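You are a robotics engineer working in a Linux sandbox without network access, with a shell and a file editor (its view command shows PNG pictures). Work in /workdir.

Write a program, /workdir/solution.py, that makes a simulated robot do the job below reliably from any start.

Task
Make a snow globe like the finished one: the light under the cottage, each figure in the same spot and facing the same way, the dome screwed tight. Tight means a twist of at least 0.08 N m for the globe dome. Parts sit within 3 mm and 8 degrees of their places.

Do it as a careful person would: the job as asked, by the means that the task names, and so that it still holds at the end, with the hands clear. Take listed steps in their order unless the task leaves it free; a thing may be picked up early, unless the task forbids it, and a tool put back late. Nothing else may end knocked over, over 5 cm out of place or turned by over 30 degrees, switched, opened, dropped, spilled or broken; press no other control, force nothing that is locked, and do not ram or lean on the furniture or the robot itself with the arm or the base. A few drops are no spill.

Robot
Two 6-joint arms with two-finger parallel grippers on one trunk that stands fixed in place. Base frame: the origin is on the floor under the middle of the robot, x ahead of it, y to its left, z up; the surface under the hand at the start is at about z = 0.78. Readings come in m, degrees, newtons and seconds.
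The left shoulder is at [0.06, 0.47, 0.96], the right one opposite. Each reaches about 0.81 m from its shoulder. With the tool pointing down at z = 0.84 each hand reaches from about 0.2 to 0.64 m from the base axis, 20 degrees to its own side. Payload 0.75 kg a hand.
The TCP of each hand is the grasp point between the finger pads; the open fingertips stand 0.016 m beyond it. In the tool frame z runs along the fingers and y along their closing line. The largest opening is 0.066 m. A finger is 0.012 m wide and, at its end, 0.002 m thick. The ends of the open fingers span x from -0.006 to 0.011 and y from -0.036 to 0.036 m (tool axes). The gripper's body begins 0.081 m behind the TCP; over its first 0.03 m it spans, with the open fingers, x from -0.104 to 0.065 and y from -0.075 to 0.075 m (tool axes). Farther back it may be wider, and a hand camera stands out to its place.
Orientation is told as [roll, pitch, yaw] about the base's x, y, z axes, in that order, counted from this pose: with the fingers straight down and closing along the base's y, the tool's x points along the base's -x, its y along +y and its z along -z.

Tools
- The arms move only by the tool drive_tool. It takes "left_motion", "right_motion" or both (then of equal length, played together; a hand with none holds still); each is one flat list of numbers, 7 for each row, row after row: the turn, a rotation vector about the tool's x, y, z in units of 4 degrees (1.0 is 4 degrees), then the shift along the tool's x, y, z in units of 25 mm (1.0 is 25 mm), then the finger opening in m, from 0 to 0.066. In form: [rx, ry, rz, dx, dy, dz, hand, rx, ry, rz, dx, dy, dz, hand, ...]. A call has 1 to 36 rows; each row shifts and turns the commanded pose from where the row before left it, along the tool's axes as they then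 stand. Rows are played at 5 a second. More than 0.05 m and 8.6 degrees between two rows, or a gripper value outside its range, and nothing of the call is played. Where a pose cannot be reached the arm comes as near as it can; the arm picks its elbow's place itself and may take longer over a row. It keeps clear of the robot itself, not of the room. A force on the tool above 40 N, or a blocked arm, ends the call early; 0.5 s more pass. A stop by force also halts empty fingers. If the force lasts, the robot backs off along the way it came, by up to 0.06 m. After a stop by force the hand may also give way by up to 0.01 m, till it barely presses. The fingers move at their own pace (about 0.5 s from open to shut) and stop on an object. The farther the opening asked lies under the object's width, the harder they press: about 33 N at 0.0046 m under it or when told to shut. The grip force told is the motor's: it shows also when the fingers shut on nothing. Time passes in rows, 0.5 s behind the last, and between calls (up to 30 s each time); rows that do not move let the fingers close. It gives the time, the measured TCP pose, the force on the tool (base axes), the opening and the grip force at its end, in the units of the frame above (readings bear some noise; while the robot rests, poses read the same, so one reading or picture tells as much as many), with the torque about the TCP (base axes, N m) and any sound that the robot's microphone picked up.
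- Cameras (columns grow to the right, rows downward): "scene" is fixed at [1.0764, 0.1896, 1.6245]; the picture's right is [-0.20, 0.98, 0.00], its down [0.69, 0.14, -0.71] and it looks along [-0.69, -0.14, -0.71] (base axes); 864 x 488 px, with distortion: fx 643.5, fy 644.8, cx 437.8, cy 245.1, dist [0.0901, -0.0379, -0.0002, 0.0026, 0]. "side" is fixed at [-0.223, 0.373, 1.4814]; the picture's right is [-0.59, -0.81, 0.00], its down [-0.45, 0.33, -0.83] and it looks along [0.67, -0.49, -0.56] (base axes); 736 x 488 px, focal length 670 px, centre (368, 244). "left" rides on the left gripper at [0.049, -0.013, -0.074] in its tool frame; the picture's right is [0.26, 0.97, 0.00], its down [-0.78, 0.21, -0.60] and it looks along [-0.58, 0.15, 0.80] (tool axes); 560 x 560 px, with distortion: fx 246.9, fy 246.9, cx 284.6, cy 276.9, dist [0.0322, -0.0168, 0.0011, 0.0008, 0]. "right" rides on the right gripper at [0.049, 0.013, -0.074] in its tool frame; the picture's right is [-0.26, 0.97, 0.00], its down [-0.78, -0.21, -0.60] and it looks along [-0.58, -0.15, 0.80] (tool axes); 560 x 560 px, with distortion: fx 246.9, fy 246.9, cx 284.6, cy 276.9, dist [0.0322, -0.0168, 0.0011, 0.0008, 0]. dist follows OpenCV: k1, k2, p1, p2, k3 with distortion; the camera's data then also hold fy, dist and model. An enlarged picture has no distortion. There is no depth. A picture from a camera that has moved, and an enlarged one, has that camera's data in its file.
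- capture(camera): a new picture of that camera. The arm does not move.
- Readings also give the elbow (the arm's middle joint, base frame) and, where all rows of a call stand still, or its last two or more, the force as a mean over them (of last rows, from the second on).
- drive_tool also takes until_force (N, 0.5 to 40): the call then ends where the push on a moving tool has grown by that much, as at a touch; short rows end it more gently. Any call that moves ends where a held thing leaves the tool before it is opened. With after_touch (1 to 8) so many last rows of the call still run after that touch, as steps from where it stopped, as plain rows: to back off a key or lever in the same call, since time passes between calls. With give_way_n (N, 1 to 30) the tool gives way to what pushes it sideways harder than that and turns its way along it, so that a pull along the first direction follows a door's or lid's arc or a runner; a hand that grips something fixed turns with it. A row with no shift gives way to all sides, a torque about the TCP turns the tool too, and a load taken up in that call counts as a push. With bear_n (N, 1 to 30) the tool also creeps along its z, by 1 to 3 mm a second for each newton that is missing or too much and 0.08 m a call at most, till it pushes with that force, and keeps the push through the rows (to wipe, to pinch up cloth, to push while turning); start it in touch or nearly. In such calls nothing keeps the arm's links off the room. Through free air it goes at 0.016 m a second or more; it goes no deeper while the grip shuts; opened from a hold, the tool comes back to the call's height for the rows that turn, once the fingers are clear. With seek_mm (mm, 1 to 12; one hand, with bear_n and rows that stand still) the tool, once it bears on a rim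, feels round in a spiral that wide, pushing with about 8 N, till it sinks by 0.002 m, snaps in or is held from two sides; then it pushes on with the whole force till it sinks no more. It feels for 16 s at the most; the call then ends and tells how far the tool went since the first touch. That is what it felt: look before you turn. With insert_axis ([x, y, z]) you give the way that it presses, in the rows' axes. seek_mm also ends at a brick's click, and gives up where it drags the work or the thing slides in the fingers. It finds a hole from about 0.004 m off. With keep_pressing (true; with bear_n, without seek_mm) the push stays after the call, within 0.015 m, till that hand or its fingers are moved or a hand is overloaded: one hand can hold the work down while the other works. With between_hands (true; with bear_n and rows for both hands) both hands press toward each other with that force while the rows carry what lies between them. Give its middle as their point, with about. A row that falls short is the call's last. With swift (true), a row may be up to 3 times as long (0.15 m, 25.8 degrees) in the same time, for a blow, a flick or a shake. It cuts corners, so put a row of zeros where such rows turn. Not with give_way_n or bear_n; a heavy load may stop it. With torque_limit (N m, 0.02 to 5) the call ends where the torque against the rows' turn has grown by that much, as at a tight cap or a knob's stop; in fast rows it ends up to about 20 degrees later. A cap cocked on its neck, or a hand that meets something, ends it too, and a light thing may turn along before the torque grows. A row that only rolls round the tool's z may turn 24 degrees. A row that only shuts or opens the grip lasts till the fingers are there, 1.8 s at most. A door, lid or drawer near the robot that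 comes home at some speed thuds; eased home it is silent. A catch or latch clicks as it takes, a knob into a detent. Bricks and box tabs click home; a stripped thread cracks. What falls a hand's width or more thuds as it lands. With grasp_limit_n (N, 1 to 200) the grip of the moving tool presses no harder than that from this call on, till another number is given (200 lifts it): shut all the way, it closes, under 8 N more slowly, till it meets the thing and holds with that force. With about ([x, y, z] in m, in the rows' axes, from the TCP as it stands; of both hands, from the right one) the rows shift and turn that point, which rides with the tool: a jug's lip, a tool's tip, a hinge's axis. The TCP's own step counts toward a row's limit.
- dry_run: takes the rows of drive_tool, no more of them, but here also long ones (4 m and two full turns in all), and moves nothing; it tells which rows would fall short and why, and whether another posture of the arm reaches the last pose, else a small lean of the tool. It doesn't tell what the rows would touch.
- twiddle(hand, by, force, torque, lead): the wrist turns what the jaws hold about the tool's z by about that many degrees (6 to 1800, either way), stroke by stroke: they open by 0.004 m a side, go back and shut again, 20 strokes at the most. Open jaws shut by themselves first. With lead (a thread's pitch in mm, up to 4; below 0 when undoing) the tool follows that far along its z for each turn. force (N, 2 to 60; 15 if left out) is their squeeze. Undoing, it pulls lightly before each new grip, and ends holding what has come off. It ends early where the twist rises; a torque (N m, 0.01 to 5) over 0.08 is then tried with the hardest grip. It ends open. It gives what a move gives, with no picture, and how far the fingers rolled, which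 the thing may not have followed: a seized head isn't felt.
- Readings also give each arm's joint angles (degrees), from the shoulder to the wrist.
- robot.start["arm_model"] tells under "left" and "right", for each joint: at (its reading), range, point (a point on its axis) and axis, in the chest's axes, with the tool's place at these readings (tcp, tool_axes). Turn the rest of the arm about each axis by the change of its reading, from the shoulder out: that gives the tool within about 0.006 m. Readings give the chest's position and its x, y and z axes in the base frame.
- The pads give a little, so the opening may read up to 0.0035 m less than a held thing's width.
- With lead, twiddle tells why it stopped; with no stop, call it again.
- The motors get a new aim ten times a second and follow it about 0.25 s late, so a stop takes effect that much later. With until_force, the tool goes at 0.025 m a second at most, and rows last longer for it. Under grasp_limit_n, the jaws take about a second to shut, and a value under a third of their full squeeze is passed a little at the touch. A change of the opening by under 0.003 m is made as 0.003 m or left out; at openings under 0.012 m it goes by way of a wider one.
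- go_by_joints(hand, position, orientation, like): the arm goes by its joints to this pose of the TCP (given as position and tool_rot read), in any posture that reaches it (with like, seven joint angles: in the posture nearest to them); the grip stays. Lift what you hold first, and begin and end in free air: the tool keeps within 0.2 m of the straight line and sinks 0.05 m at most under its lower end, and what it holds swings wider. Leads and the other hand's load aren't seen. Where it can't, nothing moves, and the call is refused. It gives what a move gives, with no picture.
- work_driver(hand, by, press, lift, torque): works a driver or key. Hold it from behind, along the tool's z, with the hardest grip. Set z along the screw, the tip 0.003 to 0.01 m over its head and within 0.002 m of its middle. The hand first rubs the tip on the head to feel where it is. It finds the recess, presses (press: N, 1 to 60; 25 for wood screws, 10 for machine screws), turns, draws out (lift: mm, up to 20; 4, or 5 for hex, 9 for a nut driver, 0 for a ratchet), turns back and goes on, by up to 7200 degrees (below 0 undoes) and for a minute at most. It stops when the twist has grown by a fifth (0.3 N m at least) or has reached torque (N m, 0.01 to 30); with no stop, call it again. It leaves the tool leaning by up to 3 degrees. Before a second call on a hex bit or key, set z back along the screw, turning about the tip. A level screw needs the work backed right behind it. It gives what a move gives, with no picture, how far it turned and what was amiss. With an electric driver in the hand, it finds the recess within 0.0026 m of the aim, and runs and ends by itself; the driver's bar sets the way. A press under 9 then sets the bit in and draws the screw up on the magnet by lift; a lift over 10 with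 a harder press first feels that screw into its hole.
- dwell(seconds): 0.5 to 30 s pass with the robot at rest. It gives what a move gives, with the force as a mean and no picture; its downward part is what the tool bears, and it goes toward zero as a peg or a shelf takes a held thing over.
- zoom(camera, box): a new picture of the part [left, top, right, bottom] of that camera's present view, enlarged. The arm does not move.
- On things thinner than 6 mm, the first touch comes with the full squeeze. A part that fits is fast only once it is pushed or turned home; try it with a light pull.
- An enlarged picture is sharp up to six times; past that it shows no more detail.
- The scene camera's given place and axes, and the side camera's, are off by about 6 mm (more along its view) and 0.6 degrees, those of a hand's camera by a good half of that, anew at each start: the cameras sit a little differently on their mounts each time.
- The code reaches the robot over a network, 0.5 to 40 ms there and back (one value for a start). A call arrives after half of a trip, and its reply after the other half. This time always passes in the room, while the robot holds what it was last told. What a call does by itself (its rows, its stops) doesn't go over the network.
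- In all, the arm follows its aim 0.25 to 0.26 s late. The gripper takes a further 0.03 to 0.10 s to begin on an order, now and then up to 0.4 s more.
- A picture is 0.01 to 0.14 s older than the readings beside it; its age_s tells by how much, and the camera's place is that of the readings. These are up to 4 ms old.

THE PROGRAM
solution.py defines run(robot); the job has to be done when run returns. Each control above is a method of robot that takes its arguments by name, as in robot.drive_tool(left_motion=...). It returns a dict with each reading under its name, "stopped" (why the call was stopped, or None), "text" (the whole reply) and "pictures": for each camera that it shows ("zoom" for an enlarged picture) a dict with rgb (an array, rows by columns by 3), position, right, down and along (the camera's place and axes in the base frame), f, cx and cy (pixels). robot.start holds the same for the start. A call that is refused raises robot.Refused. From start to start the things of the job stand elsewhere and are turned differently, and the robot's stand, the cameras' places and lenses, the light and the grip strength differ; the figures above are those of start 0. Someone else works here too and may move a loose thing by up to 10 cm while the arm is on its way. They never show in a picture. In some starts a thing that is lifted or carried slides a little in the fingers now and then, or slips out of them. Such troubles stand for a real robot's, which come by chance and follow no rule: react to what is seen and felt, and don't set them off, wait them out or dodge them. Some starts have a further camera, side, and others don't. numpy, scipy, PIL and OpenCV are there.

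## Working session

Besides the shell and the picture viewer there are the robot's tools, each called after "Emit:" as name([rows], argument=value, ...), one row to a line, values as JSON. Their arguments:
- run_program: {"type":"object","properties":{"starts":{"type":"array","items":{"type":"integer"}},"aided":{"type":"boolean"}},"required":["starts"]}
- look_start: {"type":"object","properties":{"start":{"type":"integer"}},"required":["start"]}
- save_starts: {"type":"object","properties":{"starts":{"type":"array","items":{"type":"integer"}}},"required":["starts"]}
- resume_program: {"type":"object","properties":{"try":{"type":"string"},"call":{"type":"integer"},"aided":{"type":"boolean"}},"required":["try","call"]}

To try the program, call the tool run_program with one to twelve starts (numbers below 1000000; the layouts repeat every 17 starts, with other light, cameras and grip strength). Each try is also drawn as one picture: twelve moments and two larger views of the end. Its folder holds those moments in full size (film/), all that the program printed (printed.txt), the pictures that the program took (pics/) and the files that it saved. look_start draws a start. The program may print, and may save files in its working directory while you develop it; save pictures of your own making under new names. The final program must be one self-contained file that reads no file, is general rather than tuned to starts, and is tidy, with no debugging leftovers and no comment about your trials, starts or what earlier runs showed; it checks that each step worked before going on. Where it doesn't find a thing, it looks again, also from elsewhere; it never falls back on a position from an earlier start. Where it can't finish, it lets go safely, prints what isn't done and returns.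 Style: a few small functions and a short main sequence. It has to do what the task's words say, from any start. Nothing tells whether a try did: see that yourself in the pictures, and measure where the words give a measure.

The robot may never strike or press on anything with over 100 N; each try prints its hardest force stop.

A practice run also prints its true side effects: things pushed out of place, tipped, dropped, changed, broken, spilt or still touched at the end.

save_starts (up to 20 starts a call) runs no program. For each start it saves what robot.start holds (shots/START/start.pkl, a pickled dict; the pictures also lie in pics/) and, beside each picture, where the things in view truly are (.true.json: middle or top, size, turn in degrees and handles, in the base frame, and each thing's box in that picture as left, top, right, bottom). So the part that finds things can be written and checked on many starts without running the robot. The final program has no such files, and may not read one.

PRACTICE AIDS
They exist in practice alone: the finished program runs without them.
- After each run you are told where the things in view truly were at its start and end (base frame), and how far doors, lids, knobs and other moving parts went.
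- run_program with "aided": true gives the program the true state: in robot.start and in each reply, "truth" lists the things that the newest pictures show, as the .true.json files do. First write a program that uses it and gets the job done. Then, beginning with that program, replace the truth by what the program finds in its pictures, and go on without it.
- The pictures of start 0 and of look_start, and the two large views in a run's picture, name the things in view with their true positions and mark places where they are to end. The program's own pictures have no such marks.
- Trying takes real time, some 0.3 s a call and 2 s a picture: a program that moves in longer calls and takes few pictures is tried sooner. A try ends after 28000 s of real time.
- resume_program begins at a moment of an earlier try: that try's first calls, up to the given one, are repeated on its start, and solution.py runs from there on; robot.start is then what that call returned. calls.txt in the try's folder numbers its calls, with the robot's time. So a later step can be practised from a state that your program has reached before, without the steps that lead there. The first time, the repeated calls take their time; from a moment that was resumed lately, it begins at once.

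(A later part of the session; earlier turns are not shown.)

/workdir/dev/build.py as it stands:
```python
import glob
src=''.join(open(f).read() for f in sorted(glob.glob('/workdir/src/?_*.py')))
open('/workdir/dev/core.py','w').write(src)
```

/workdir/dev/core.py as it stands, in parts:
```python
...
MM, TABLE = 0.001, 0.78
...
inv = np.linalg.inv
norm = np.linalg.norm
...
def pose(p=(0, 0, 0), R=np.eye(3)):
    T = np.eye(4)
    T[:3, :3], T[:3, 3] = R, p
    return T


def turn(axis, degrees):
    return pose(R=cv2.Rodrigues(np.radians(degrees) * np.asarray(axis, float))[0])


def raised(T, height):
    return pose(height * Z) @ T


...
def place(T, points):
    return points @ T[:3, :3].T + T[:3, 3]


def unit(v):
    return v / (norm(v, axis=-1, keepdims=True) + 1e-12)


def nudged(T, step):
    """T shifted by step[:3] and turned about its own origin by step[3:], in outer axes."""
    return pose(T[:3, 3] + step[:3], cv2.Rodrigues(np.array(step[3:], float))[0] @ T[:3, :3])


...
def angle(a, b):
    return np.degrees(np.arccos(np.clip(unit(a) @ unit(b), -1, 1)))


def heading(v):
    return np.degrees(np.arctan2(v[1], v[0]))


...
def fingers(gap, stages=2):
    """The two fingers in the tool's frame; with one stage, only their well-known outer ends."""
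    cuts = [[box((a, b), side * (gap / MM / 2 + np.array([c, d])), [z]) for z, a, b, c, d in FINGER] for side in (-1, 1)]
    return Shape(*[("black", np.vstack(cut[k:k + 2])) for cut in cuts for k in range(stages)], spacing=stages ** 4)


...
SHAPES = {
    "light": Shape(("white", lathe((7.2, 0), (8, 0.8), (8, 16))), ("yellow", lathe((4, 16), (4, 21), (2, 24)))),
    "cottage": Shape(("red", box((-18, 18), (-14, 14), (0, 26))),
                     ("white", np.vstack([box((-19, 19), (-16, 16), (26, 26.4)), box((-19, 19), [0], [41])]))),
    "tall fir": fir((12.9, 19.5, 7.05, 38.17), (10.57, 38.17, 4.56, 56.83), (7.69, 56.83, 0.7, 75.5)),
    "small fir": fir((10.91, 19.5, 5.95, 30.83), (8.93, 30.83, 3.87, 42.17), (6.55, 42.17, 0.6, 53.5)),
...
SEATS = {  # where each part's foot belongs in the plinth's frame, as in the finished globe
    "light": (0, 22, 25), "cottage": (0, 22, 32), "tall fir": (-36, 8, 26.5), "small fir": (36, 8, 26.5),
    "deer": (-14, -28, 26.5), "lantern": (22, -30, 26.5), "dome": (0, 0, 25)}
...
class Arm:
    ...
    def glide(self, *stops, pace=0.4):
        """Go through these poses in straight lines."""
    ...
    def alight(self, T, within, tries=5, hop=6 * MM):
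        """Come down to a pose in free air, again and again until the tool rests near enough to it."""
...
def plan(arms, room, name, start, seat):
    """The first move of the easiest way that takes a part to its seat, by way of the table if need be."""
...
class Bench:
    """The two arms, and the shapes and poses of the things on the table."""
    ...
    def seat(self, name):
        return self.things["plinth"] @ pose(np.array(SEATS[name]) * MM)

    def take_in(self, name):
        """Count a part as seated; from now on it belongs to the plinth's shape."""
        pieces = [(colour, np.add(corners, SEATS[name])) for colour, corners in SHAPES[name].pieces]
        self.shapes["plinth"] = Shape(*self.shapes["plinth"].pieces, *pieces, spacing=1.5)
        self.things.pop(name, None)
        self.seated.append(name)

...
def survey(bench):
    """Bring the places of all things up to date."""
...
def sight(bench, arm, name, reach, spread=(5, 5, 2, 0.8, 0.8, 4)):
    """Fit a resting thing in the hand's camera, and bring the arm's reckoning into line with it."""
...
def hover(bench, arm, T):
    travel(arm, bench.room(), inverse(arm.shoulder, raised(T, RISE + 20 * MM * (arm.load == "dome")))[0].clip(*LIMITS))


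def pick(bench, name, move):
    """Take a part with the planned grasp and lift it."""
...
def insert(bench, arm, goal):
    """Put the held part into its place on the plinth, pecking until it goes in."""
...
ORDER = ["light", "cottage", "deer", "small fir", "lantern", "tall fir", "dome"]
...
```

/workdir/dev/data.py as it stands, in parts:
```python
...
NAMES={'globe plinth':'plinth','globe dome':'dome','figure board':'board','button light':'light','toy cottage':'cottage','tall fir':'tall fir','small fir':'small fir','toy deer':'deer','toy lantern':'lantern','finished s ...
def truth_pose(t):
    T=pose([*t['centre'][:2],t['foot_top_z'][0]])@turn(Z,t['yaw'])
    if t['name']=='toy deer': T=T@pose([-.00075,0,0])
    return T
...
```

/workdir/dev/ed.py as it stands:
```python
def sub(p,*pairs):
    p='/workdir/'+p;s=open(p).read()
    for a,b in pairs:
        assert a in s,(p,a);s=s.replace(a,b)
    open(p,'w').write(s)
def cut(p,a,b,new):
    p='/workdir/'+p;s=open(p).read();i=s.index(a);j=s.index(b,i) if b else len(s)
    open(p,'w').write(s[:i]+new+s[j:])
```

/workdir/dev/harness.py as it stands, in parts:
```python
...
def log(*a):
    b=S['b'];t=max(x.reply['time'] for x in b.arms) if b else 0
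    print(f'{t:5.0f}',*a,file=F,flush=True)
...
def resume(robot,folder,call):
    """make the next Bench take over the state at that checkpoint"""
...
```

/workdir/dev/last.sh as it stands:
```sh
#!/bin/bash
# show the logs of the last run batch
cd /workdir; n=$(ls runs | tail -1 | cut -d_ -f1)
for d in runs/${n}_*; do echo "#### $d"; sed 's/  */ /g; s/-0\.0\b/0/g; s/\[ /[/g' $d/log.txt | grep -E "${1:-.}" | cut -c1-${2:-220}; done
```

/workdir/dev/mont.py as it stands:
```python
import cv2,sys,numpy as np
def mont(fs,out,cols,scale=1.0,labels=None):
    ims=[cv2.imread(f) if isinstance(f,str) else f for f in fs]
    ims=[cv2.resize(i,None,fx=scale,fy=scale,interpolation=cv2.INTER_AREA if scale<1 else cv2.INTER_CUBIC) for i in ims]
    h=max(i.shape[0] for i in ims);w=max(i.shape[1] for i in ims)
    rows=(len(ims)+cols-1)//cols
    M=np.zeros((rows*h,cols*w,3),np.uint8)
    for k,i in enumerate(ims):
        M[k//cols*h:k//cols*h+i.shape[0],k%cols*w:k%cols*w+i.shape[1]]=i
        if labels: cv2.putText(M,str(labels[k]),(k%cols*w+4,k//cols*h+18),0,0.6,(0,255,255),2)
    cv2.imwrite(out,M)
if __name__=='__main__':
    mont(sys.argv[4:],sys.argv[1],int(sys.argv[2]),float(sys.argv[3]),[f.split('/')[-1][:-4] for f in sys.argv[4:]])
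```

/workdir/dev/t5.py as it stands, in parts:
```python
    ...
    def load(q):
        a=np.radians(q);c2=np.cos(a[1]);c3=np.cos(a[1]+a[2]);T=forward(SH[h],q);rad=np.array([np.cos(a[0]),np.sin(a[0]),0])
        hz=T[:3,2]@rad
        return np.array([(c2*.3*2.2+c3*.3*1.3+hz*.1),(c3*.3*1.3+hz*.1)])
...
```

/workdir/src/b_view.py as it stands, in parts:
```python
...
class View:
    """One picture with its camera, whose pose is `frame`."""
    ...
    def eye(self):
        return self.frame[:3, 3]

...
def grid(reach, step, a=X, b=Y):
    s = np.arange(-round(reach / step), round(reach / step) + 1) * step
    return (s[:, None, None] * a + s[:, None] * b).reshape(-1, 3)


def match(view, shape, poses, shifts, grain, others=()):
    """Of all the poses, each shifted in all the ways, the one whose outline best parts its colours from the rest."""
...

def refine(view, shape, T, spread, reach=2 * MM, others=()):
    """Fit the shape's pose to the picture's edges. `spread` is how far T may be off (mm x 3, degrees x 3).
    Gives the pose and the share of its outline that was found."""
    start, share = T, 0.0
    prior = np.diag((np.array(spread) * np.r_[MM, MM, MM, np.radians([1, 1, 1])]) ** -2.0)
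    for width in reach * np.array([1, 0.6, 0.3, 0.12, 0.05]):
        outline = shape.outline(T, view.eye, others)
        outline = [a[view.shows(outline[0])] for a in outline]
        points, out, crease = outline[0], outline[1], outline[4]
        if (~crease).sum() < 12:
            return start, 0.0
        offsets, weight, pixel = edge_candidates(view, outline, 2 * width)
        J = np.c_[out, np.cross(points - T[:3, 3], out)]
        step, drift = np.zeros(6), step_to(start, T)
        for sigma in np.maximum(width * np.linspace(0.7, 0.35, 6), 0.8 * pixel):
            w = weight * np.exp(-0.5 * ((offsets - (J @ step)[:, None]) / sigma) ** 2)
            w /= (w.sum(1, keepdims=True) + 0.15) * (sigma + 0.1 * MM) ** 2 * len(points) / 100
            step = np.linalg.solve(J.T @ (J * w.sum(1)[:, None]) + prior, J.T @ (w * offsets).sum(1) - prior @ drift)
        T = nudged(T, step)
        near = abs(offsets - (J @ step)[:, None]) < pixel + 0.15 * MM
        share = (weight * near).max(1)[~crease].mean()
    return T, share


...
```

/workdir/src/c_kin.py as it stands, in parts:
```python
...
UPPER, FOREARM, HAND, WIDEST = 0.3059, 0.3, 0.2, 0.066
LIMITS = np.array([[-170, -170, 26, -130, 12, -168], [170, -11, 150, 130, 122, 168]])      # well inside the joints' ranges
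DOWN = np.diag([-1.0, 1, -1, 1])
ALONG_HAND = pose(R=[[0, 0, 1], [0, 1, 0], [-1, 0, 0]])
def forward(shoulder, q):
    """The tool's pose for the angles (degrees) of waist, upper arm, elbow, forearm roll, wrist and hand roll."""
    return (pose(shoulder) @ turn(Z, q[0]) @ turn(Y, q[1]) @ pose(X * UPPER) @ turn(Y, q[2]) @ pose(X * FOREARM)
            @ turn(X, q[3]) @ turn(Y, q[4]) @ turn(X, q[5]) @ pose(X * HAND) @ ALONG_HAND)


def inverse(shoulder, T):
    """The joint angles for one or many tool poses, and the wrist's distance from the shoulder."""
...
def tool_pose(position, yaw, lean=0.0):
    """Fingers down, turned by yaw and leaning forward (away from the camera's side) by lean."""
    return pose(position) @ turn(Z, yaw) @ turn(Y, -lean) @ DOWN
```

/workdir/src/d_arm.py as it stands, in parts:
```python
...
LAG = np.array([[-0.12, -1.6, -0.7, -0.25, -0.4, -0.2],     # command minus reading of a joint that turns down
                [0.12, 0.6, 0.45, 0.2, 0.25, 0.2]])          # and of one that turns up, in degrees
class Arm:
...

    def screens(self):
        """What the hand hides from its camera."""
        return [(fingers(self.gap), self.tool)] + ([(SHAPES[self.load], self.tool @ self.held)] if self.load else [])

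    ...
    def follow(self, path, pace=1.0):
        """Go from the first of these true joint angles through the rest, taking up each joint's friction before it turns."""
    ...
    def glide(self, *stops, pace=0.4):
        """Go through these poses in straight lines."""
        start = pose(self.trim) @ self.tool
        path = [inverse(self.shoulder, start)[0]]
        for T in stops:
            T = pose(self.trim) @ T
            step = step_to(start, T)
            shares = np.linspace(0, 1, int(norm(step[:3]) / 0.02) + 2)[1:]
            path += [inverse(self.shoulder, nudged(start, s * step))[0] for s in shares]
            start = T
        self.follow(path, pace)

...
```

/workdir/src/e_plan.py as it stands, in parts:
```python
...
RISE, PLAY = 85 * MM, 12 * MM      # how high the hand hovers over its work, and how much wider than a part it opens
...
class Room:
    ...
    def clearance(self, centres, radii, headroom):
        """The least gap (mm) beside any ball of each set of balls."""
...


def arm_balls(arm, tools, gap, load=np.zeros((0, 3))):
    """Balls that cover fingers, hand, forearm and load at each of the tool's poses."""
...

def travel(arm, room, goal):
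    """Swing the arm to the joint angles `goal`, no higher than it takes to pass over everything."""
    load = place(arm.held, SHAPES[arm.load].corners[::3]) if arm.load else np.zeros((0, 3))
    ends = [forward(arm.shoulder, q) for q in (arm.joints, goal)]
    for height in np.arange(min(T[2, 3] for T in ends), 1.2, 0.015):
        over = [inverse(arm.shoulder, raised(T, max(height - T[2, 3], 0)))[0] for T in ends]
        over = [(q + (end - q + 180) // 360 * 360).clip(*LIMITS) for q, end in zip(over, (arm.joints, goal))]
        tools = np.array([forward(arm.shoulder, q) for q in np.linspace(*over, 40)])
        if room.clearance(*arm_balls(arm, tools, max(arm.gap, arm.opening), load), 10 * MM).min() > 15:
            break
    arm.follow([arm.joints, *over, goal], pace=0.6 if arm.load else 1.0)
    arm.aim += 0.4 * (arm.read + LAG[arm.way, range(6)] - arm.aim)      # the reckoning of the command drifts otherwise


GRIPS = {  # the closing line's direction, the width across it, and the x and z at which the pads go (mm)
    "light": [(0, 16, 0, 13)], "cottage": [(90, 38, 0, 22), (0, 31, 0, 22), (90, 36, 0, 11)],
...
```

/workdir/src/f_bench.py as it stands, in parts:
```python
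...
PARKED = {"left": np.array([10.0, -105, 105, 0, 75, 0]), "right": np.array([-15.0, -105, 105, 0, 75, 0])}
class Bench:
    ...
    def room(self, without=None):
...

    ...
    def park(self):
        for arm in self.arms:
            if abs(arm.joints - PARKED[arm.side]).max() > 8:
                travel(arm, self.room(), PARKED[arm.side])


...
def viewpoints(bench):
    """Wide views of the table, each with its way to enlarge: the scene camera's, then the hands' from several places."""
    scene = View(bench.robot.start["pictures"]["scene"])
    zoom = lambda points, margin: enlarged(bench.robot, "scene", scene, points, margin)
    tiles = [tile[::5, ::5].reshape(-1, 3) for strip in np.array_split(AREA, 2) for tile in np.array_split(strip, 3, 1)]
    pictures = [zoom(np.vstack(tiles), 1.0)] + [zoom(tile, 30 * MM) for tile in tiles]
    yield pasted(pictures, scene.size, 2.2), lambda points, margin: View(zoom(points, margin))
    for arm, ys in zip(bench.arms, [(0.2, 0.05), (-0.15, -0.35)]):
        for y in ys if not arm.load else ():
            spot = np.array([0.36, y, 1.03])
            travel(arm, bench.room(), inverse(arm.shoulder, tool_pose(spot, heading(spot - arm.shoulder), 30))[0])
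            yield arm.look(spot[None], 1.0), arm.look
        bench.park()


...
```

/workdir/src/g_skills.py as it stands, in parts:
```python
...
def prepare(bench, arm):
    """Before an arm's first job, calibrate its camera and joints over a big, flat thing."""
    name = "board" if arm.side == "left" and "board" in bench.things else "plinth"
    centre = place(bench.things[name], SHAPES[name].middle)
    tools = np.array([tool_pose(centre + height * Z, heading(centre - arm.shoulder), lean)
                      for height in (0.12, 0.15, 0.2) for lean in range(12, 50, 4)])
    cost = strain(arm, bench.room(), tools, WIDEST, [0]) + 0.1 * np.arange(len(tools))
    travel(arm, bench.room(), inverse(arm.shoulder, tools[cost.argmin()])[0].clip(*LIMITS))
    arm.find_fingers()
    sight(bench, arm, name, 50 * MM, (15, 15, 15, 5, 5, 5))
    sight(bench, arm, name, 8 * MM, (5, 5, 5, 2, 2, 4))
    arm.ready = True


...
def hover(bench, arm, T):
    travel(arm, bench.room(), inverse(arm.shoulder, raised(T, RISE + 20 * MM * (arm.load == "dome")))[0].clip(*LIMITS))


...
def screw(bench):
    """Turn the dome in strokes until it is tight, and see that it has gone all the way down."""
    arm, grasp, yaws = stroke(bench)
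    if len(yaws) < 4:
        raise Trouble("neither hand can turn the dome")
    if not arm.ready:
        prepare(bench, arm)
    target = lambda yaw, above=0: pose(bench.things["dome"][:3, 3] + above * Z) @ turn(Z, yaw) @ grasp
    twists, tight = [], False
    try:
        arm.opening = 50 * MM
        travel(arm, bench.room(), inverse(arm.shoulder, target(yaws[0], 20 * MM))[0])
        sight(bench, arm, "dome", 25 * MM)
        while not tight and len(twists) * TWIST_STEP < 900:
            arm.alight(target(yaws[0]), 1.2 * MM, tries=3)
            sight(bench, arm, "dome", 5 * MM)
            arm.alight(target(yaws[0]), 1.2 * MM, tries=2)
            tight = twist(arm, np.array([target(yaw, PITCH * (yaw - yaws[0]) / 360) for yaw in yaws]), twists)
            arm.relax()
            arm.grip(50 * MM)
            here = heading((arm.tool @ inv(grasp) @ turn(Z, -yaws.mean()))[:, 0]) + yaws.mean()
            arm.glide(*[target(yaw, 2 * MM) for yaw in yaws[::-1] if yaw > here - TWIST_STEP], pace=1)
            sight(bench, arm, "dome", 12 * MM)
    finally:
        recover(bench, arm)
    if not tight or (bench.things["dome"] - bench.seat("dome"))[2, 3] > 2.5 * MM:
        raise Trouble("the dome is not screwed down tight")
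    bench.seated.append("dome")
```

```bash
cd /workdir; dev/last.sh . 300; d=$(ls -d runs/* | tail -1); python3 dev/mont.py dev/m1.png 3 0.8 $d/s0.jpg $d/s1.jpg $d/h1.jpg
```

```text
#### runs/032_start110
 760 s0 {'dome': ([0.485, -0.079, 0.882], 0), 'plinth': ([0.485, -0.079, 0.798], 0), 'cottage': ([0.507, -0.077, 0.832], 0)}
 760 right [108.7 96.7 84.7 72.7 60.7 48.7 36.7 24.7 12.7 0.7 -11.3 -23.3]
 760 path [-15.5 -105.7 105.1 0.9 75.3 -0.9] [326.5 -544.5 1064.8]
 760 path [-15.5 -104.7 94.1 0.9 85.3 -0.8] [326.5 -544.5 1118.1]
 760 path [36.5 -32.3 26.0 19.0 115.4 -63.0] [424.5 -136.7 976.9]
 760 path [36.5 -34.3 29.4 17.1 89.3 -71.6] [488.8 -89.2 968.1]
 776 at [36.6 -33.3 28.3 16.9 90.0 -71.4] [489.6 -88.6 963.0]
 776 s1 {'dome': ([0.485, -0.08, 0.882], 0), 'plinth': ([0.485, -0.08, 0.798], 0), 'cottage': ([0.508, -0.081, 0.835], 8)}
 776 FINAL lig BAD [2.6 2.9 2.0] yaw -68 tilt 29 cot BAD [3.4 0.8 2.5] yaw 3 tilt 8 dee ok sma BAD [7.4 -6.5 2.7] yaw -13 tilt 27 lan ok tal ok dom BAD [0.0 0.0 6.5] yaw -133 tilt 0 plinth [0.485, -0.08] -84.0
 776 END
```

```bash
cd /workdir; grep -l "dump.pkl" dev/t*.py; ls runs/*/dump.pkl; cat $(grep -l "dump.pkl" dev/t*.py | head -1); cat dev/ed.py; cat dev/data.py | head -40
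```

```text
dev/t22.py
dev/t24.py
runs/025_start103/dump.pkl
runs/026_start103/dump.pkl
runs/027_start103/dump.pkl
runs/027_start104/dump.pkl
runs/028_start103/dump.pkl
runs/029_start104/dump.pkl
runs/029_start118/dump.pkl
runs/030_start104/dump.pkl
runs/030_start118/dump.pkl
runs/031_start104/dump.pkl
runs/031_start110/dump.pkl
runs/031_start118/dump.pkl
runs/032_start110/dump.pkl
import pickle,glob,sys
from core import *
from plot import *
rows=[]
for r,d in enumerate(sys.argv[1:]):
    L=pickle.load(open(f'../runs/{d}/dump.pkl','rb'))[1]
    aim,read,way,before=(np.array([l[k] for l in L]) for k in (2,3,4,5));side=np.array([l[0]=='left' for l in L])
    q=np.radians(read);T=np.array([forward(np.zeros(3),x) for x in read]);rad=norm(T[:,:2,3],axis=1)
    hand=rad-(UPPER*np.cos(q[:,1])+FOREARM*np.cos(q[:,1]+q[:,2]))
    xs=[rad,UPPER*np.cos(q[:,1])+.6*FOREARM*np.cos(q[:,1]+q[:,2])+.2*hand,FOREARM*np.cos(q[:,1]+q[:,2])+.35*hand,read[:,3],hand,rad]
    row=[]
    for j in range(5):
        m=abs(read-before)[:,j]>.5
        row.append(scatter(xs[j][m],(aim-read)[m,j],way[m,j]+2*side[m],f'{d} j{j}',LAG[:,j],yr=[(-.6,.6),(-3,1.5),(-1.5,1.5),(-.9,.9),(-.9,.9)][j]))
    rows.append(np.hstack(row))
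cv2.imwrite('m1.png',np.vstack(rows))
def sub(p,*pairs):
    p='/workdir/'+p;s=open(p).read()
    for a,b in pairs:
        assert a in s,(p,a);s=s.replace(a,b)
    open(p,'w').write(s)
def cut(p,a,b,new):
    p='/workdir/'+p;s=open(p).read();i=s.index(a);j=s.index(b,i) if b else len(s)
    open(p,'w').write(s[:i]+new+s[j:])
import pickle,glob
from core import *
NAMES={'globe plinth':'plinth','globe dome':'dome','figure board':'board','button light':'light','toy cottage':'cottage','tall fir':'tall fir','small fir':'small fir','toy deer':'deer','toy lantern':'lantern','finished snow globe':'sample'}
def truth_pose(t):
    T=pose([*t['centre'][:2],t['foot_top_z'][0]])@turn(Z,t['yaw'])
    if t['name']=='toy deer': T=T@pose([-.00075,0,0])
    return T
def runs(pat='../runs/0[01][92]_start1??'):
    for d in sorted(glob.glob(pat)):
        try: TR,log=pickle.load(open(d+'/out.pkl','rb'))
        except FileNotFoundError: continue
        for l in log: l['pic']['rgb']=cv2.imdecode(l['pic']['rgb'],1);l['zoom']='dist' not in l['pic']
        yield int(d.split('start')[1]),TR,log
```

```bash
cd /workdir/dev; cp core.py core_old.py; cat > /tmp/e.py <<'E'
from ed import *
sub('src/b_view.py',('''def refine(view, shape, T, spread, reach=2 * MM, others=()):
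    """Fit the shape's pose to the picture's edges. `spread` is how far T may be off (mm x 3, degrees x 3).
    Gives the pose and the share of its outline that was found."""
    start, share = T, 0.0
    prior = np.diag((np.array(spread) * np.r_[MM, MM, MM, np.radians([1, 1, 1])]) ** -2.0)
''','''def refine(view, shape, T, spread, reach=2 * MM, others=(), pivot=None):
    """Fit the shape's pose to the picture's edges; gives the pose and the share of its outline that was found.
    `spread` is how far T may be off (mm x 3, degrees x 3), along and about the pivot's axes if there is one."""
    start, share = T, 0.0
    R, lever = (np.eye(3), np.zeros(3)) if pivot is None else (pivot[:3, :3], (T - pivot)[:3, 3])
    leeway = np.block([[R, np.cross(R.T, lever).T], [0 * R, R]]) * spread * np.repeat([MM, np.radians(1)], 3)
    prior = inv(leeway @ leeway.T)
'''))
E
PYTHONPATH=. python3 /tmp/e.py; python3 build.py
cat > t25.py <<'E'
import pickle,sys,types
from core import *
import core
from data import NAMES,truth_pose
np.set_printoptions(precision=1,suppress=True,linewidth=200,floatmode='fixed')
def hold(arm,view,others,spread,mode):
    shape, tool = SHAPES[arm.load], arm.tool
    T, pad = tool @ arm.held, tool @ pose(np.array([3, 0, 11]) * MM)
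    poses = [pad @ turn(Y, a) @ inv(pad) @ T for a in range(-24, 25, 4)]
    slid = match(view, shape, poses, grid(10 * MM, MM, tool[:3, 0], tool[:3, 2]), MM, others)[1]
    ray = unit(place(T, shape.middle) - view.eye)
    starts = [pose(d * MM * ray) @ U for U in (T, slid) for d in (0, -3, 3)]
    fits = [refine(view, shape, U, spread, 1.5 * MM, others, pad if mode else None) for U in starts]
    moved = lambda U: norm(place(U, shape.corners) - place(T, shape.corners), axis=1).max()
    found, share = max(fits, key=lambda fit: fit[1] - min(20 * moved(fit[0]), 0.12))
    arm.held = inv(tool) @ found
    return share
V=[((2,2,2,3,3,3),0),((2,.5,2,.5,3,1),1),((1,.3,1,.3,1,.5),1)]
only=sys.argv[1].split(',');E={}
for d in sys.argv[2:]:
    H=pickle.load(open(f'../runs/{d}/dump.pkl','rb'))[0];prev=None;chain={}
    for h in H:
        fresh=prev is None or prev['load']!=h['load'] or not np.allclose(prev.get('after',0),h['held']);prev=h
        if h['load'] not in only and only!=['all']: continue
        if h['plinth'] is None or not h['truth']: continue
        view=View({**h['pic'],'rgb':cv2.imdecode(h['png'],1)});view.frame=h['frame']
        b=types.SimpleNamespace(shapes=dict(SHAPES),things={},seated=[])
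        for n in h['seated']: Bench.take_in(b,n)
        others=[(fingers(h['gap']),h['tool']),(b.shapes['plinth'],h['plinth'])]
        tr={NAMES[t['name']]:t for t in h['truth'] if t['name'] in NAMES}
        if h['load'] not in tr or 'plinth' not in tr: continue
        true=place(inv(truth_pose(tr['plinth'])),np.array(tr[h['load']]['centre']))/MM
        o=[]
        for k,(sp,mode) in enumerate(V):
            arm=types.SimpleNamespace(load=h['load'],tool=h['tool'],held=h['held'] if fresh or k not in chain else chain[k])
            q=hold(arm,view,others,V[1][0] if fresh and mode else sp,mode);chain[k]=arm.held
            T=inv(h['plinth'])@arm.tool@arm.held;e=place(T,SHAPES[arm.load].middle)/MM-true
            o.append(f"{e} t{angle(T[:3,2],Z):.1f} q{q:.2f}");E.setdefault((h['load'],k),[]).append(e)
        if only!=['all']: print(d[-3:],h['n'],'true',true-SEATS[h['load']]-SHAPES[h['load']].middle/MM,tr[h['load']]['tilt'],'|',' | '.join(o),flush=True)
for n in ORDER:
    if (n,0) in E: print(n,len(E[n,0]),*[f"{np.sqrt(np.mean(np.square(E[n,k]),0))}" for k in range(len(V))])
E
timeout 560 python3 t25.py dome 031_start104 031_start110 031_start118 | sed 's/  */ /g; s/\[ /[/g'
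```

```text
104 76 true [0.1 2.2 98.5] 1 | [1.3 -0.3 0.4] t1.1 q0.53 | [1.3 -0.3 0.5] t1.1 q0.54 | [1.3 -0.3 0.5] t1.1 q0.54
104 77 true [-1.3 0.5 89.5] 1 | [0.4 -0.9 0.3] t0.3 q0.52 | [0.4 -0.9 0.3] t0.3 q0.53 | [0.4 -0.9 0.2] t0.3 q0.53
104 78 true [-0.0 0.0 45.5] 1 | [-0.1 -1.1 0.8] t0.4 q0.49 | [-0.1 -1.1 0.8] t0.4 q0.50 | [-0.0 -1.0 0.6] t0.4 q0.50
104 79 true [-0.4 0.9 15.5] 1 | [0.7 -1.4 2.1] t0.3 q0.47 | [0.8 -1.4 2.2] t0.3 q0.46 | [0.8 -1.3 2.0] t0.3 q0.47
104 80 true [-1.3 0.5 6.5] 1 | [1.7 -1.1 0.9] t0.3 q0.47 | [1.7 -1.0 1.0] t0.2 q0.47 | [1.7 -0.9 0.8] t0.2 q0.47
110 87 true [0.6 6.0 99.5] 1 | [-0.7 -0.2 -0.2] t1.1 q0.52 | [-0.7 -0.2 -0.2] t1.1 q0.52 | [-0.7 -0.2 -0.2] t1.1 q0.52
110 88 true [0.0 0.0 89.5] 1 | [-0.9 -0.4 0.0] t0.9 q0.52 | [-0.9 -0.5 0.1] t0.9 q0.52 | [-0.9 -0.6 0.2] t0.9 q0.52
110 89 true [3.0 -0.3 43.5] 1 | [-0.1 -0.0 0.6] t1.1 q0.45 | [-0.1 -0.0 0.6] t1.1 q0.45 | [-0.2 -0.3 0.8] t1.0 q0.45
110 90 true [1.0 -0.1 20.5] 1 | [-0.6 -1.1 0.6] t0.5 q0.41 | [-0.6 -1.1 0.6] t0.5 q0.41 | [-0.7 -1.4 0.8] t0.4 q0.42
110 91 true [2.3 2.8 10.5] 1 | [-0.2 -1.0 1.5] t0.9 q0.35 | [-0.2 -1.0 1.5] t1.0 q0.35 | [-0.3 -1.0 1.5] t0.9 q0.35
110 92 true [2.3 2.8 11.5] 0 | [0.9 -2.2 1.4] t1.5 q0.26 | [-0.3 -0.9 1.3] t0.6 q0.32 | [-0.3 -1.0 1.4] t0.6 q0.31
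110 93 true [-6.9 1.7 9.5] 2 | [-2.1 -1.7 1.2] t1.3 q0.24 | [-3.6 0.5 -0.2] t0.3 q0.18 | [-3.2 -0.5 0.9] t0.2 q0.18
110 94 true [1.1 0.9 7.5] 1 | [-0.3 -1.9 -6.3] t1.5 q0.36 | [0.7 -2.3 0.0] t1.6 q0.34 | [1.3 -3.4 1.5] t1.3 q0.32
118 110 true [-5.5 -8.9 102.5] 1 | [1.3 0.5 0.3] t0.2 q0.64 | [1.2 0.4 0.2] t0.3 q0.65 | [1.2 0.4 0.2] t0.3 q0.65
118 111 true [-1.5 -1.7 88.5] 0 | [1.4 1.1 0.1] t0.5 q0.64 | [1.4 1.0 0.1] t0.4 q0.64 | [1.3 1.0 0.0] t0.4 q0.64
118 112 true [-1.9 0.5 43.5] 1 | [1.1 0.4 0.8] t0.2 q0.64 | [1.1 0.5 0.8] t0.2 q0.64 | [1.0 0.4 0.8] t0.2 q0.64
118 113 true [-2.2 -0.4 16.5] 1 | [0.5 0.9 1.4] t0.2 q0.61 | [0.5 0.8 1.4] t0.2 q0.61 | [0.5 0.9 1.4] t0.2 q0.61
118 114 true [-4.9 -2.8 11.5] 1 | [-2.3 0.4 -0.7] t1.8 q0.33 | [-2.4 0.3 -0.7] t1.8 q0.33 | [-1.4 -0.4 -3.8] t1.7 q0.38
118 115 true [1.7 -1.5 7.5] 2 | [-0.2 0.8 0.9] t1.7 q0.53 | [-0.1 0.8 0.9] t1.8 q0.52 | [-0.1 0.7 0.7] t1.8 q0.53
dome 19 [1.1 1.1 1.7] [1.3 1.0 0.9] [1.2 1.1 1.3]
```

```bash
cd /workdir/dev; sed -i 's/^V=.*/V=[((2,2,2,3,3,3),0),((2,.5,2,.7,3,1.5),1)]/' t25.py; (timeout 560 python3 t25.py all 031_start104 031_start110 > /tmp/o1.txt &  timeout 560 python3 t25.py all 031_start118 030_start104 030_start118 > /tmp/o2.txt; wait); cat /tmp/o1.txt /tmp/o2.txt
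```

```text
light 8 [0.4 0.3 0.3] [0.6 0.4 1.9]
cottage 13 [0.5 0.8 0.9] [0.4 0.8 0.9]
deer 10 [0.7 0.8 0.8] [1.1 0.9 1.1]
small fir 9 [0.5 0.7 0.4] [0.5 0.7 0.4]
lantern 8 [0.6 1.0 0.5] [0.6 1.0 0.5]
tall fir 17 [0.5 0.4 0.5] [0.5 0.4 0.4]
dome 13 [1.0 1.2 2.0] [1.3 1.0 0.9]
light 15 [0.5 0.6 0.6] [0.5 0.6 0.7]
cottage 12 [0.5 0.6 0.7] [0.5 0.6 0.8]
deer 19 [0.8 0.5 0.9] [0.8 0.6 1.5]
small fir 11 [0.5 0.4 0.4] [0.4 0.4 0.4]
lantern 32 [0.5 0.6 0.6] [0.6 0.6 0.6]
tall fir 107 [0.6 0.5 0.2] [0.6 0.5 0.2]
dome 6 [1.3 0.7 0.8] [1.3 0.7 0.8]
```

```bash
cd /workdir/dev; cat > /tmp/e.py <<'E'
from ed import *
sub('src/b_view.py',('''def refine(view, shape, T, spread, reach=2 * MM, others=(), pivot=None):
    """Fit the shape's pose to the picture's edges; gives the pose and the share of its outline that was found.
    `spread` is how far T may be off (mm x 3, degrees x 3), along and about the pivot's axes if there is one."""
    start, share = T, 0.0
    R, lever = (np.eye(3), np.zeros(3)) if pivot is None else (pivot[:3, :3], (T - pivot)[:3, 3])
    leeway = np.block([[R, np.cross(R.T, lever).T], [0 * R, R]]) * spread * np.repeat([MM, np.radians(1)], 3)
    prior = inv(leeway @ leeway.T)
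''','''def refine(view, shape, T, spread, reach=2 * MM, others=()):
    """Fit the shape's pose to the picture's edges. `spread` is how far T may be off (mm x 3, degrees x 3).
    Gives the pose and the share of its outline that was found."""
    start, share = T, 0.0
    prior = np.diag((np.array(spread) * np.r_[MM, MM, MM, np.radians([1, 1, 1])]) ** -2.0)
'''))
E
PYTHONPATH=. python3 /tmp/e.py; python3 build.py
cat > t26.py <<'E'
import re,sys,numpy as np
np.set_printoptions(precision=1,suppress=True,linewidth=200,floatmode='fixed')
num=lambda s:np.array([float(x) for x in re.findall(r'-?\d+\.?\d*',s)])
for d in sys.argv[1:]:
    L=open(f'../runs/{d}/log.txt').read().split('\n');yaw=np.radians(float([l for l in L if 'TRUE' in l][0].split()[-1]));R=np.array([[np.cos(yaw),-np.sin(yaw)],[np.sin(yaw),np.cos(yaw)]])
    for l in L:
        if ' == ' in l: name=l.split('==')[1].split('lean')[0].strip()
        m=re.search(r'rel (\[.*?\]).* miss (\[.*?\]) then (\[.*?\])',l)
        if m and 'held' in l:
            rel,miss,then=(num(g) for g in m.groups())
            if abs(then).max()>0 and abs(then).max()<30: print(d[-3:],name[:5],name[-5:][0],'miss',miss,'then',then,'landed',R@rel[:2],rel[2],'unexpl',R@rel[:2]-miss[:2]-then[:2])
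E
python3 t26.py 031_start104 031_start110 031_start118 | sed 's/  */ /g; s/\[ /[/g; s/-0\.0\b/0/g'
```

```text
104 light r miss [0.6 -0.2 -0.8] then [-0.6 -0.2 -8.3] landed [3.7 -2.1] -3.5 unexpl [3.7 -1.7]
104 cotta r miss [-0.4 0 -0.3] then [0.2 -0.3 -6.8] landed [-0.9 0.6] -0.1 unexpl [-0.7 0.9]
104 deer r miss [-0.4 0.3 -0.8] then [0.5 0.5 -1.7] landed [-0.5 0.5] 9.6 unexpl [-0.6 -0.3]
104 deer r miss [0.6 0.7 1.0] then [1.0 0.6 -3.4] landed [1.0 0.0] 9.7 unexpl [-0.6 -1.3]
104 deer r miss [-0.4 -0.4 0.1] then [0.4 -0.1 -8.9] landed [-0.2 -0.3] 3.5 unexpl [-0.2 0.2]
104 small r miss [0.0 -0.2 0.1] then [-0.3 0.3 -9.2] landed [-0.5 0.2] 2.9 unexpl [-0.2 0.1]
104 lante r miss [0.5 0 0.8] then [-0.3 -0.3 -10.1] landed [-0.1 -0.1] 2.3 unexpl [-0.3 0.2]
104 tall r miss [-0.7 0.6 -0.9] then [-0.9 0.7 -1.6] landed [-2.9 0.9] 9.8 unexpl [-1.3 -0.4]
104 tall r miss [-0.5 0.5 0.0] then [-1.3 0.9 -2.2] landed [-2.4 1.5] 9.7 unexpl [-0.6 0.1]
104 tall r miss [1.3 0.1 1.6] then [0.4 -0.5 -1.4] landed [2.1 -1.4] 10.0 unexpl [0.4 -1.0]
104 tall r miss [-0.6 1.2 0.1] then [-0.4 0.6 -2.4] landed [-2.3 0.4] 10.0 unexpl [-1.3 -1.4]
104 tall r miss [0.5 -0.3 -0.2] then [-0.2 0 -6.1] landed [-0.6 -0.2] 5.8 unexpl [-0.9 0.1]
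104 dome r miss [-0.7 1.1 -1.2] then [0.7 0.3 -4.2] landed [-0.3 -0.2] 7.5 unexpl [-0.3 -1.6]
110 light r miss [-0.4 -0.2 0.5] then [-0.1 0.3 -9.2] landed [-0.7 0.2] 1.0 unexpl [-0.2 0.1]
110 cotta r miss [1.0 -0.4 1.0] then [1.2 -0.1 -4.3] landed [1.4 -1.4] 3.2 unexpl [-0.8 -0.9]
110 cotta r miss [0.4 -0.7 0.4] then [-0.6 0.1 -3.2] landed [1.5 1.0] 3.9 unexpl [1.7 1.6]
110 cotta r miss [-0.1 0.4 -0.4] then [0.4 -0.4 -3.3] landed [-0.2 -0.9] 2.4 unexpl [-0.5 -0.9]
110 cotta r miss [-0.5 0.1 0.7] then [-0.5 -0.2 -4.0] landed [-2.0 -1.0] 3.6 unexpl [-1.0 -0.9]
110 cotta r miss [0.0 0.4 -0.6] then [0.7 -0.9 -3.4] landed [-0.2 -1.0] 2.3 unexpl [-0.9 -0.5]
110 cotta r miss [0.7 1.0 2.1] then [-0.5 -0.4 -8.4] landed [-0.8 0.5] 0.3 unexpl [-1.0 -0.1]
110 deer miss [-0.5 -0.2 0.7] then [0.4 -1.2 -4.3] landed [-0.3 -1.9] 6.9 unexpl [-0.2 -0.5]
110 small r miss [0.4 0.0 -0.1] then [1.9 -0.4 -3.0] landed [0.6 -2.1] 9.4 unexpl [-1.7 -1.7]
110 small r miss [-0.1 0.4 0.6] then [-0.7 -0.5 -10.6] landed [-0.1 -0.4] 1.7 unexpl [0.7 -0.3]
110 lante r miss [-0.1 -0.4 0.6] then [0.1 -0.2 -10.2] landed [0.1 -0.9] 2.2 unexpl [0.1 -0.3]
110 tall miss [-2.1 -0.3 -2.5] then [0.6 -0.8 0] landed [-2.2 -0.4] 9.4 unexpl [-0.7 0.7]
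110 tall miss [0.5 0.2 -0.1] then [0.4 0.0 -2.8] landed [1.6 -1.7] 9.2 unexpl [0.7 -1.9]
110 tall miss [0.2 0.5 -0.6] then [-0.7 -0.8 -3.2] landed [-1.0 0.3] 8.2 unexpl [-0.5 0.6]
110 tall miss [-0.5 -0.6 2.2] then [0.0 -0.8 -6.1] landed [-0.7 -1.1] 8.2 unexpl [-0.2 0.3]
110 tall miss [-0.4 -0.3 -0.2] then [-0.8 -0.9 -2.2] landed [-2.3 -1.4] 9.4 unexpl [-1.1 -0.2]
110 tall miss [-0.1 -0.5 0.8] then [-1.0 0.5 -8.6] landed [-0.5 -0.1] 4.1 unexpl [0.6 -0.1]
110 dome r miss [1.7 -0.8 -1.4] then [1.3 -0.7 -1.0] landed [0.7 -2.1] 12.1 unexpl [-2.3 -0.6]
110 dome r miss [1.2 -0.6 -0.3] then [0.8 -0.9 -0.4] landed [1.0 -2.7] 14.6 unexpl [-1.0 -1.2]
110 dome r miss [-2.1 4.0 1.4] then [-0.5 4.9 -2.2] landed [-0.3 9.3] 11.8 unexpl [2.3 0.4]
110 dome r miss [-1.5 0.2 -4.6] then [-0.9 -0.9 0.5] landed [-0.7 1.2] 3.2 unexpl [1.7 1.9]
118 light miss [2.7 -2.6 3.4] then [1.3 0.2 -7.4] landed [4.3 -1.3] 6.1 unexpl [0.3 1.1]
118 light miss [0.8 -0.1 -0.6] then [0.1 -0.9 -3.9] landed [0.2 0.2] 5.1 unexpl [-0.7 1.2]
118 light miss [1.6 -1.1 1.2] then [0.7 0.9 -4.5] landed [2.5 1.1] 6.2 unexpl [0.2 1.3]
118 light miss [-1.4 -0.9 2.2] then [1.6 0.3 -9.4] landed [-0.2 -0.2] 2.6 unexpl [-0.4 0.4]
118 cotta miss [0.3 -0.1 0.3] then [0.6 0.2 -6.7] landed [0.0 0.5] 0.1 unexpl [-0.9 0.4]
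118 deer miss [0.0 0.6 -0.8] then [0.3 0 -7.7] landed [-0.5 0.5] 2.9 unexpl [-0.8 -0.1]
118 small miss [3.2 2.1 -1.3] then [-0.4 -1.1 -0.9] landed [2.5 2.4] 9.9 unexpl [-0.3 1.4]
118 small miss [0.6 0.6 -0.9] then [-0.8 -1.1 -2.3] landed [0.4 -1.0] 9.0 unexpl [0.6 -0.5]
118 small miss [-0.1 0.1 0.9] then [1.0 -0.4 -6.2] landed [0.2 0.4] 6.6 unexpl [-0.7 0.7]
118 lante miss [2.9 0.3 3.0] then [0.4 -1.2 -5.6] landed [2.9 -0.6] 9.3 unexpl [-0.4 0.3]
118 lante miss [-1.1 0.6 -0.2] then [0.2 -1.7 -2.4] landed [-1.2 -1.1] 9.4 unexpl [-0.3 0.0]
118 lante miss [-0.2 1.3 -3.1] then [0.8 -0.6 -0.8] landed [-0.1 1.4] 8.5 unexpl [-0.7 0.7]
118 lante miss [0.1 0.3 0.6] then [0.6 -2.3 -3.2] landed [0.8 -2.5] 9.5 unexpl [0.1 -0.5]
118 lante miss [1.8 1.5 -1.5] then [-0.5 -1.2 -1.3] landed [0.1 1.0] 8.0 unexpl [-1.2 0.7]
118 lante miss [-1.6 -1.0 -2.3] then [-0.2 -1.3 -0.8] landed [-1.8 -2.1] 9.3 unexpl [0 0.2]
118 lante miss [0.9 0.3 1.6] then [0.4 -1.5 -4.9] landed [0.5 0.6] 8.5 unexpl [-0.8 1.8]
118 lante miss [-0.6 -1.1 2.3] then [0.4 -1.5 -5.4] landed [-1.6 -3.3] 9.3 unexpl [-1.4 -0.7]
118 lante miss [2.8 0.8 1.1] then [0.1 -1.1 -3.9] landed [3.5 0.6] 9.1 unexpl [0.6 0.9]
118 lante miss [0.4 -0.5 1.2] then [0.0 -2.1 -2.3] landed [-0.4 -1.7] 11.4 unexpl [-0.8 0.9]
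118 lante miss [0.1 -1.1 2.9] then [0.0 -1.3 -5.7] landed [-0.1 -3.7] 9.4 unexpl [-0.2 -1.3]
118 lante miss [0.1 -0.9 -0.4] then [-0.2 -0.5 -3.7] landed [-0.1 0.5] 7.8 unexpl [0.0 1.9]
118 lante miss [0.2 -0.2 0.3] then [-0.2 -0.8 -3.0] landed [-1.4 -3.3] 9.3 unexpl [-1.4 -2.3]
118 lante miss [1.6 -1.1 3.9] then [-0.4 -1.7 -7.1] landed [1.7 -2.8] 9.4 unexpl [0.5 0]
118 lante miss [-0.6 -0.3 -1.4] then [-0.9 -0.7 -1.9] landed [-2.1 -0.8] 9.1 unexpl [-0.6 0.2]
118 lante miss [-2.6 -0.8 -2.5] then [-0.8 -0.2 -0.4] landed [-3.9 0.1] 9.2 unexpl [-0.5 1.1]
118 lante miss [0.0 -0.5 2.5] then [0.0 -1.7 -6.5] landed [-0.3 -0.7] 8.2 unexpl [-0.3 1.5]
118 lante miss [-0.2 1.1 -3.3] then [0.1 -0.5 -0.5] landed [-0.6 0.4] 8.5 unexpl [-0.5 -0.2]
118 lante miss [0.2 0.1 0] then [0.0 -0.4 -4.3] landed [-0.8 0.0] 7.7 unexpl [-1.0 0.3]
118 lante miss [0.6 0.2 0.8] then [0.2 -1.7 -3.7] landed [0.5 -1.7] 8.5 unexpl [-0.3 -0.2]
118 lante miss [-0.1 -1.1 4.5] then [0.1 -0.5 -9.6] landed [-0.6 -0.4] 7.4 unexpl [-0.6 1.2]
118 tall miss [0.3 0.1 -1.8] then [-0.1 -0.3 -6.4] landed [-0.1 0.6] 3.7 unexpl [-0.3 0.8]
118 dome r miss [1.4 -2.1 -0.6] then [1.8 -0.5 -1.3] landed [4.0 -4.4] 10.7 unexpl [0.8 -1.8]
118 dome r miss [1.1 -0.4 -1.5] then [0.0 0.2 -4.4] landed [-0.6 -0.3] 8.4 unexpl [-1.7 -0.1]
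```

```bash
cd /workdir; grep -E "CP|==" runs/031_start118/log.txt | cut -c1-110; cd dev; cat > /tmp/e.py <<'E'
from ed import *
sub('src/c_kin.py',('''DOWN = np''','''SPAN = 0.5945                      # the wrist's distance from the shoulder with the elbow a little past its limit
DOWN = np'''))
sub('src/d_arm.py',('''    def screens(self):
        """What the hand''','''    def solve(self, T):
        """The joint angles for a pose, which is drawn in toward the shoulder if it lies too far off."""
        wrist = T[:3, 3] - HAND * T[:3, 2] - self.shoulder
        share = np.sqrt(max(SPAN ** 2 - wrist[2] ** 2, 0.01)) / norm(wrist[:2])
        return inverse(self.shoulder, pose(wrist * [1, 1, 0] * min(share - 1, 0)) @ T)[0]

    def screens(self):
        """What the hand'''),
('path = [inverse(self.shoulder, start)[0]]','path = [self.solve(start)]'),
('[inverse(self.shoulder, nudged(start, s * step))[0] for','[self.solve(nudged(start, s * step)) for'))
cut('src/e_plan.py','def travel','GRIPS','''def travel(arm, room, goal):
    """Swing the arm to the pose `goal`, no higher than it takes to pass over everything."""
    load = place(arm.held, SHAPES[arm.load].corners[::3]) if arm.load else np.zeros((0, 3))
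    ends = [arm.joints, arm.solve(goal)]
    for height in np.arange(min(arm.tool[2, 3], goal[2, 3]), 1.2, 0.015):
        over = [arm.solve(raised(T, max(height - T[2, 3], 0))) for T in (arm.tool, goal)]
        over = [(q + (end - q + 180) // 360 * 360).clip(LIMITS[0] - 4, LIMITS[1] + 4) for q, end in zip(over, ends)]
        tools = np.array([forward(arm.shoulder, q) for q in np.linspace(*over, 40)])
        if room.clearance(*arm_balls(arm, tools, max(arm.gap, arm.opening), load), 10 * MM).min() > 15:
            break
    arm.follow([ends[0], *np.repeat(over, 2, axis=0), ends[1]], pace=0.6 if arm.load else 1.0)
    arm.aim += 0.4 * (arm.read + LAG[arm.way, range(6)] - arm.aim)      # the reckoning of the command drifts otherwise


''')
sub('src/f_bench.py',('travel(arm, self.room(), PARKED[arm.side])','travel(arm, self.room(), forward(arm.shoulder, PARKED[arm.side]))'),
('inverse(arm.shoulder, tool_pose(spot, heading(spot - arm.shoulder), 30))[0])','tool_pose(spot, heading(spot - arm.shoulder), 30))'))
sub('src/g_skills.py',('inverse(arm.shoulder, tools[cost.argmin()])[0].clip(*LIMITS))','tools[cost.argmin()])'),
('inverse(arm.shoulder, raised(T, RISE + 20 * MM * (arm.load == "dome")))[0].clip(*LIMITS))','raised(T, RISE + 20 * MM * (arm.load == "dome")))'),
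('inverse(arm.shoulder, target(yaws[0], 20 * MM))[0])','target(yaws[0], 30 * MM))'))
E
PYTHONPATH=. python3 /tmp/e.py; python3 build.py; python3 -c "
import numpy as np
print(np.sqrt(.3059**2+.09+2*.3059*.3*np.cos(np.radians([22,23,26]))))"
```

```text
    0 CP 0 survey
    8 == light left lean [10.0  9.0] w 0.016 from [0.4, 0.12, 0.78] to seat 0.0s
  133 CP 73 survey
  139 == cottage left lean [-32.0  53.0] w 0.036000000000000004 from [0.267, 0.181, 0.811] to [0.468, 0.397, 0
  196 CP 105 survey
  201 == cottage left lean [-7.0 44.0] w 0.038 from [0.468, 0.397, 0.81] to [0.453, 0.398, 0.794] 2.9s
  258 CP 138 survey
  263 == cottage left lean [-36.0  50.0] w 0.038 from [0.453, 0.398, 0.794] to seat 0.1s
  324 CP 177 survey
  330 == deer left lean [21.0 20.0] w 0.008 from [0.319, 0.214, 0.786] to seat 0.0s
  393 CP 217 survey
  399 == small fir left lean [10.0 10.0] w 0.0218 from [0.259, 0.275, 0.78] to seat 0.0s
  492 CP 270 survey
  497 == lantern left lean [10.0 10.0] w 0.014 from [0.389, 0.267, 0.786] to seat 0.0s
  705 CP 370 survey
  816 CP 429 survey
  822 == tall fir left lean [29.0 30.0] w 0.0258 from [0.489, 0.078, 0.78] to seat 0.0s
  891 CP 471 survey
  898 == dome right lean [ 9.0 10.0] w 0.0262 from [0.336, -0.206, 0.781] to seat 0.1s
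  983 CP 516 survey
  988 CP 518 screw
[0.59476898 0.59373754 0.59037231]
```

```bash
cd /workdir; cat > dev/x1.py <<'E'
from harness import *
import harness
RUN=np.array([.1,.5,.35,.2,.25,.15])
def once(arm,T,hop,k):
    if k==0: arm.glide(raised(T, hop), T, pace=0.15)
    else:
        start,top,goal=(arm.solve(pose(arm.trim)@U) for U in(arm.tool,raised(T,hop),T))
        back=np.sign(top-goal)*np.maximum(abs(top-goal),RUN*k)
        arm.follow([start,goal+back,goal],.15)
    miss=(T-arm.tool)[:3,3];arm.trim=(arm.trim+.6*miss).clip(-7*MM,np.array([7,7,14])*MM);return -miss/MM
def test(name):
  def main(robot):
    b=Bench(robot);survey(b)
    move=plan(b.arms,b.room(name),name,b.things[name],b.seat(name));arm=move.arm
    pick(b,name,move);spin=inv(b.seat(name))@move.goal
    target=lambda h:raised(b.seat(name),h)@spin@inv(arm.held)
    hover(b,arm,target(0));sight(b,arm,'plinth',25*MM);arm.alight(target(45*MM),1.5*MM,tries=2);sight(b,arm,'plinth',4*MM)
    rng=np.random.default_rng(0);R={0:[],1:[],1.6:[]}
    for i in range(6):
      for k in R:
        T=pose(rng.normal(0,1,3)*MM)@target(27*MM)
        m=[once(arm,T,4*MM,k) for _ in range(3)];p=arm.tool[:3,3]
        arm.glide(raised(arm.tool,-4*MM),pace=.08);R[k].append(m+[(arm.tool[:3,3]-p)/MM])
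    log('joints',arm.joints,'per 4mm',(arm.solve(raised(T,4*MM))-arm.solve(T))*10)
    for k in R:
        a=np.array(R[k]);log('RES',k,'rms miss',*np.sqrt((a[:,:3]**2).mean(0)),'then',a[:,3].mean(0),a[:,3].std(0))
  return main
E
cat > solution.py <<'E'
import sys; sys.path.insert(0,'/workdir/dev')
from x1 import *
def run(robot):
    resume(robot,'031_start118',270);harness.run(robot,test('lantern'))
E
```

```text
(no output)
```

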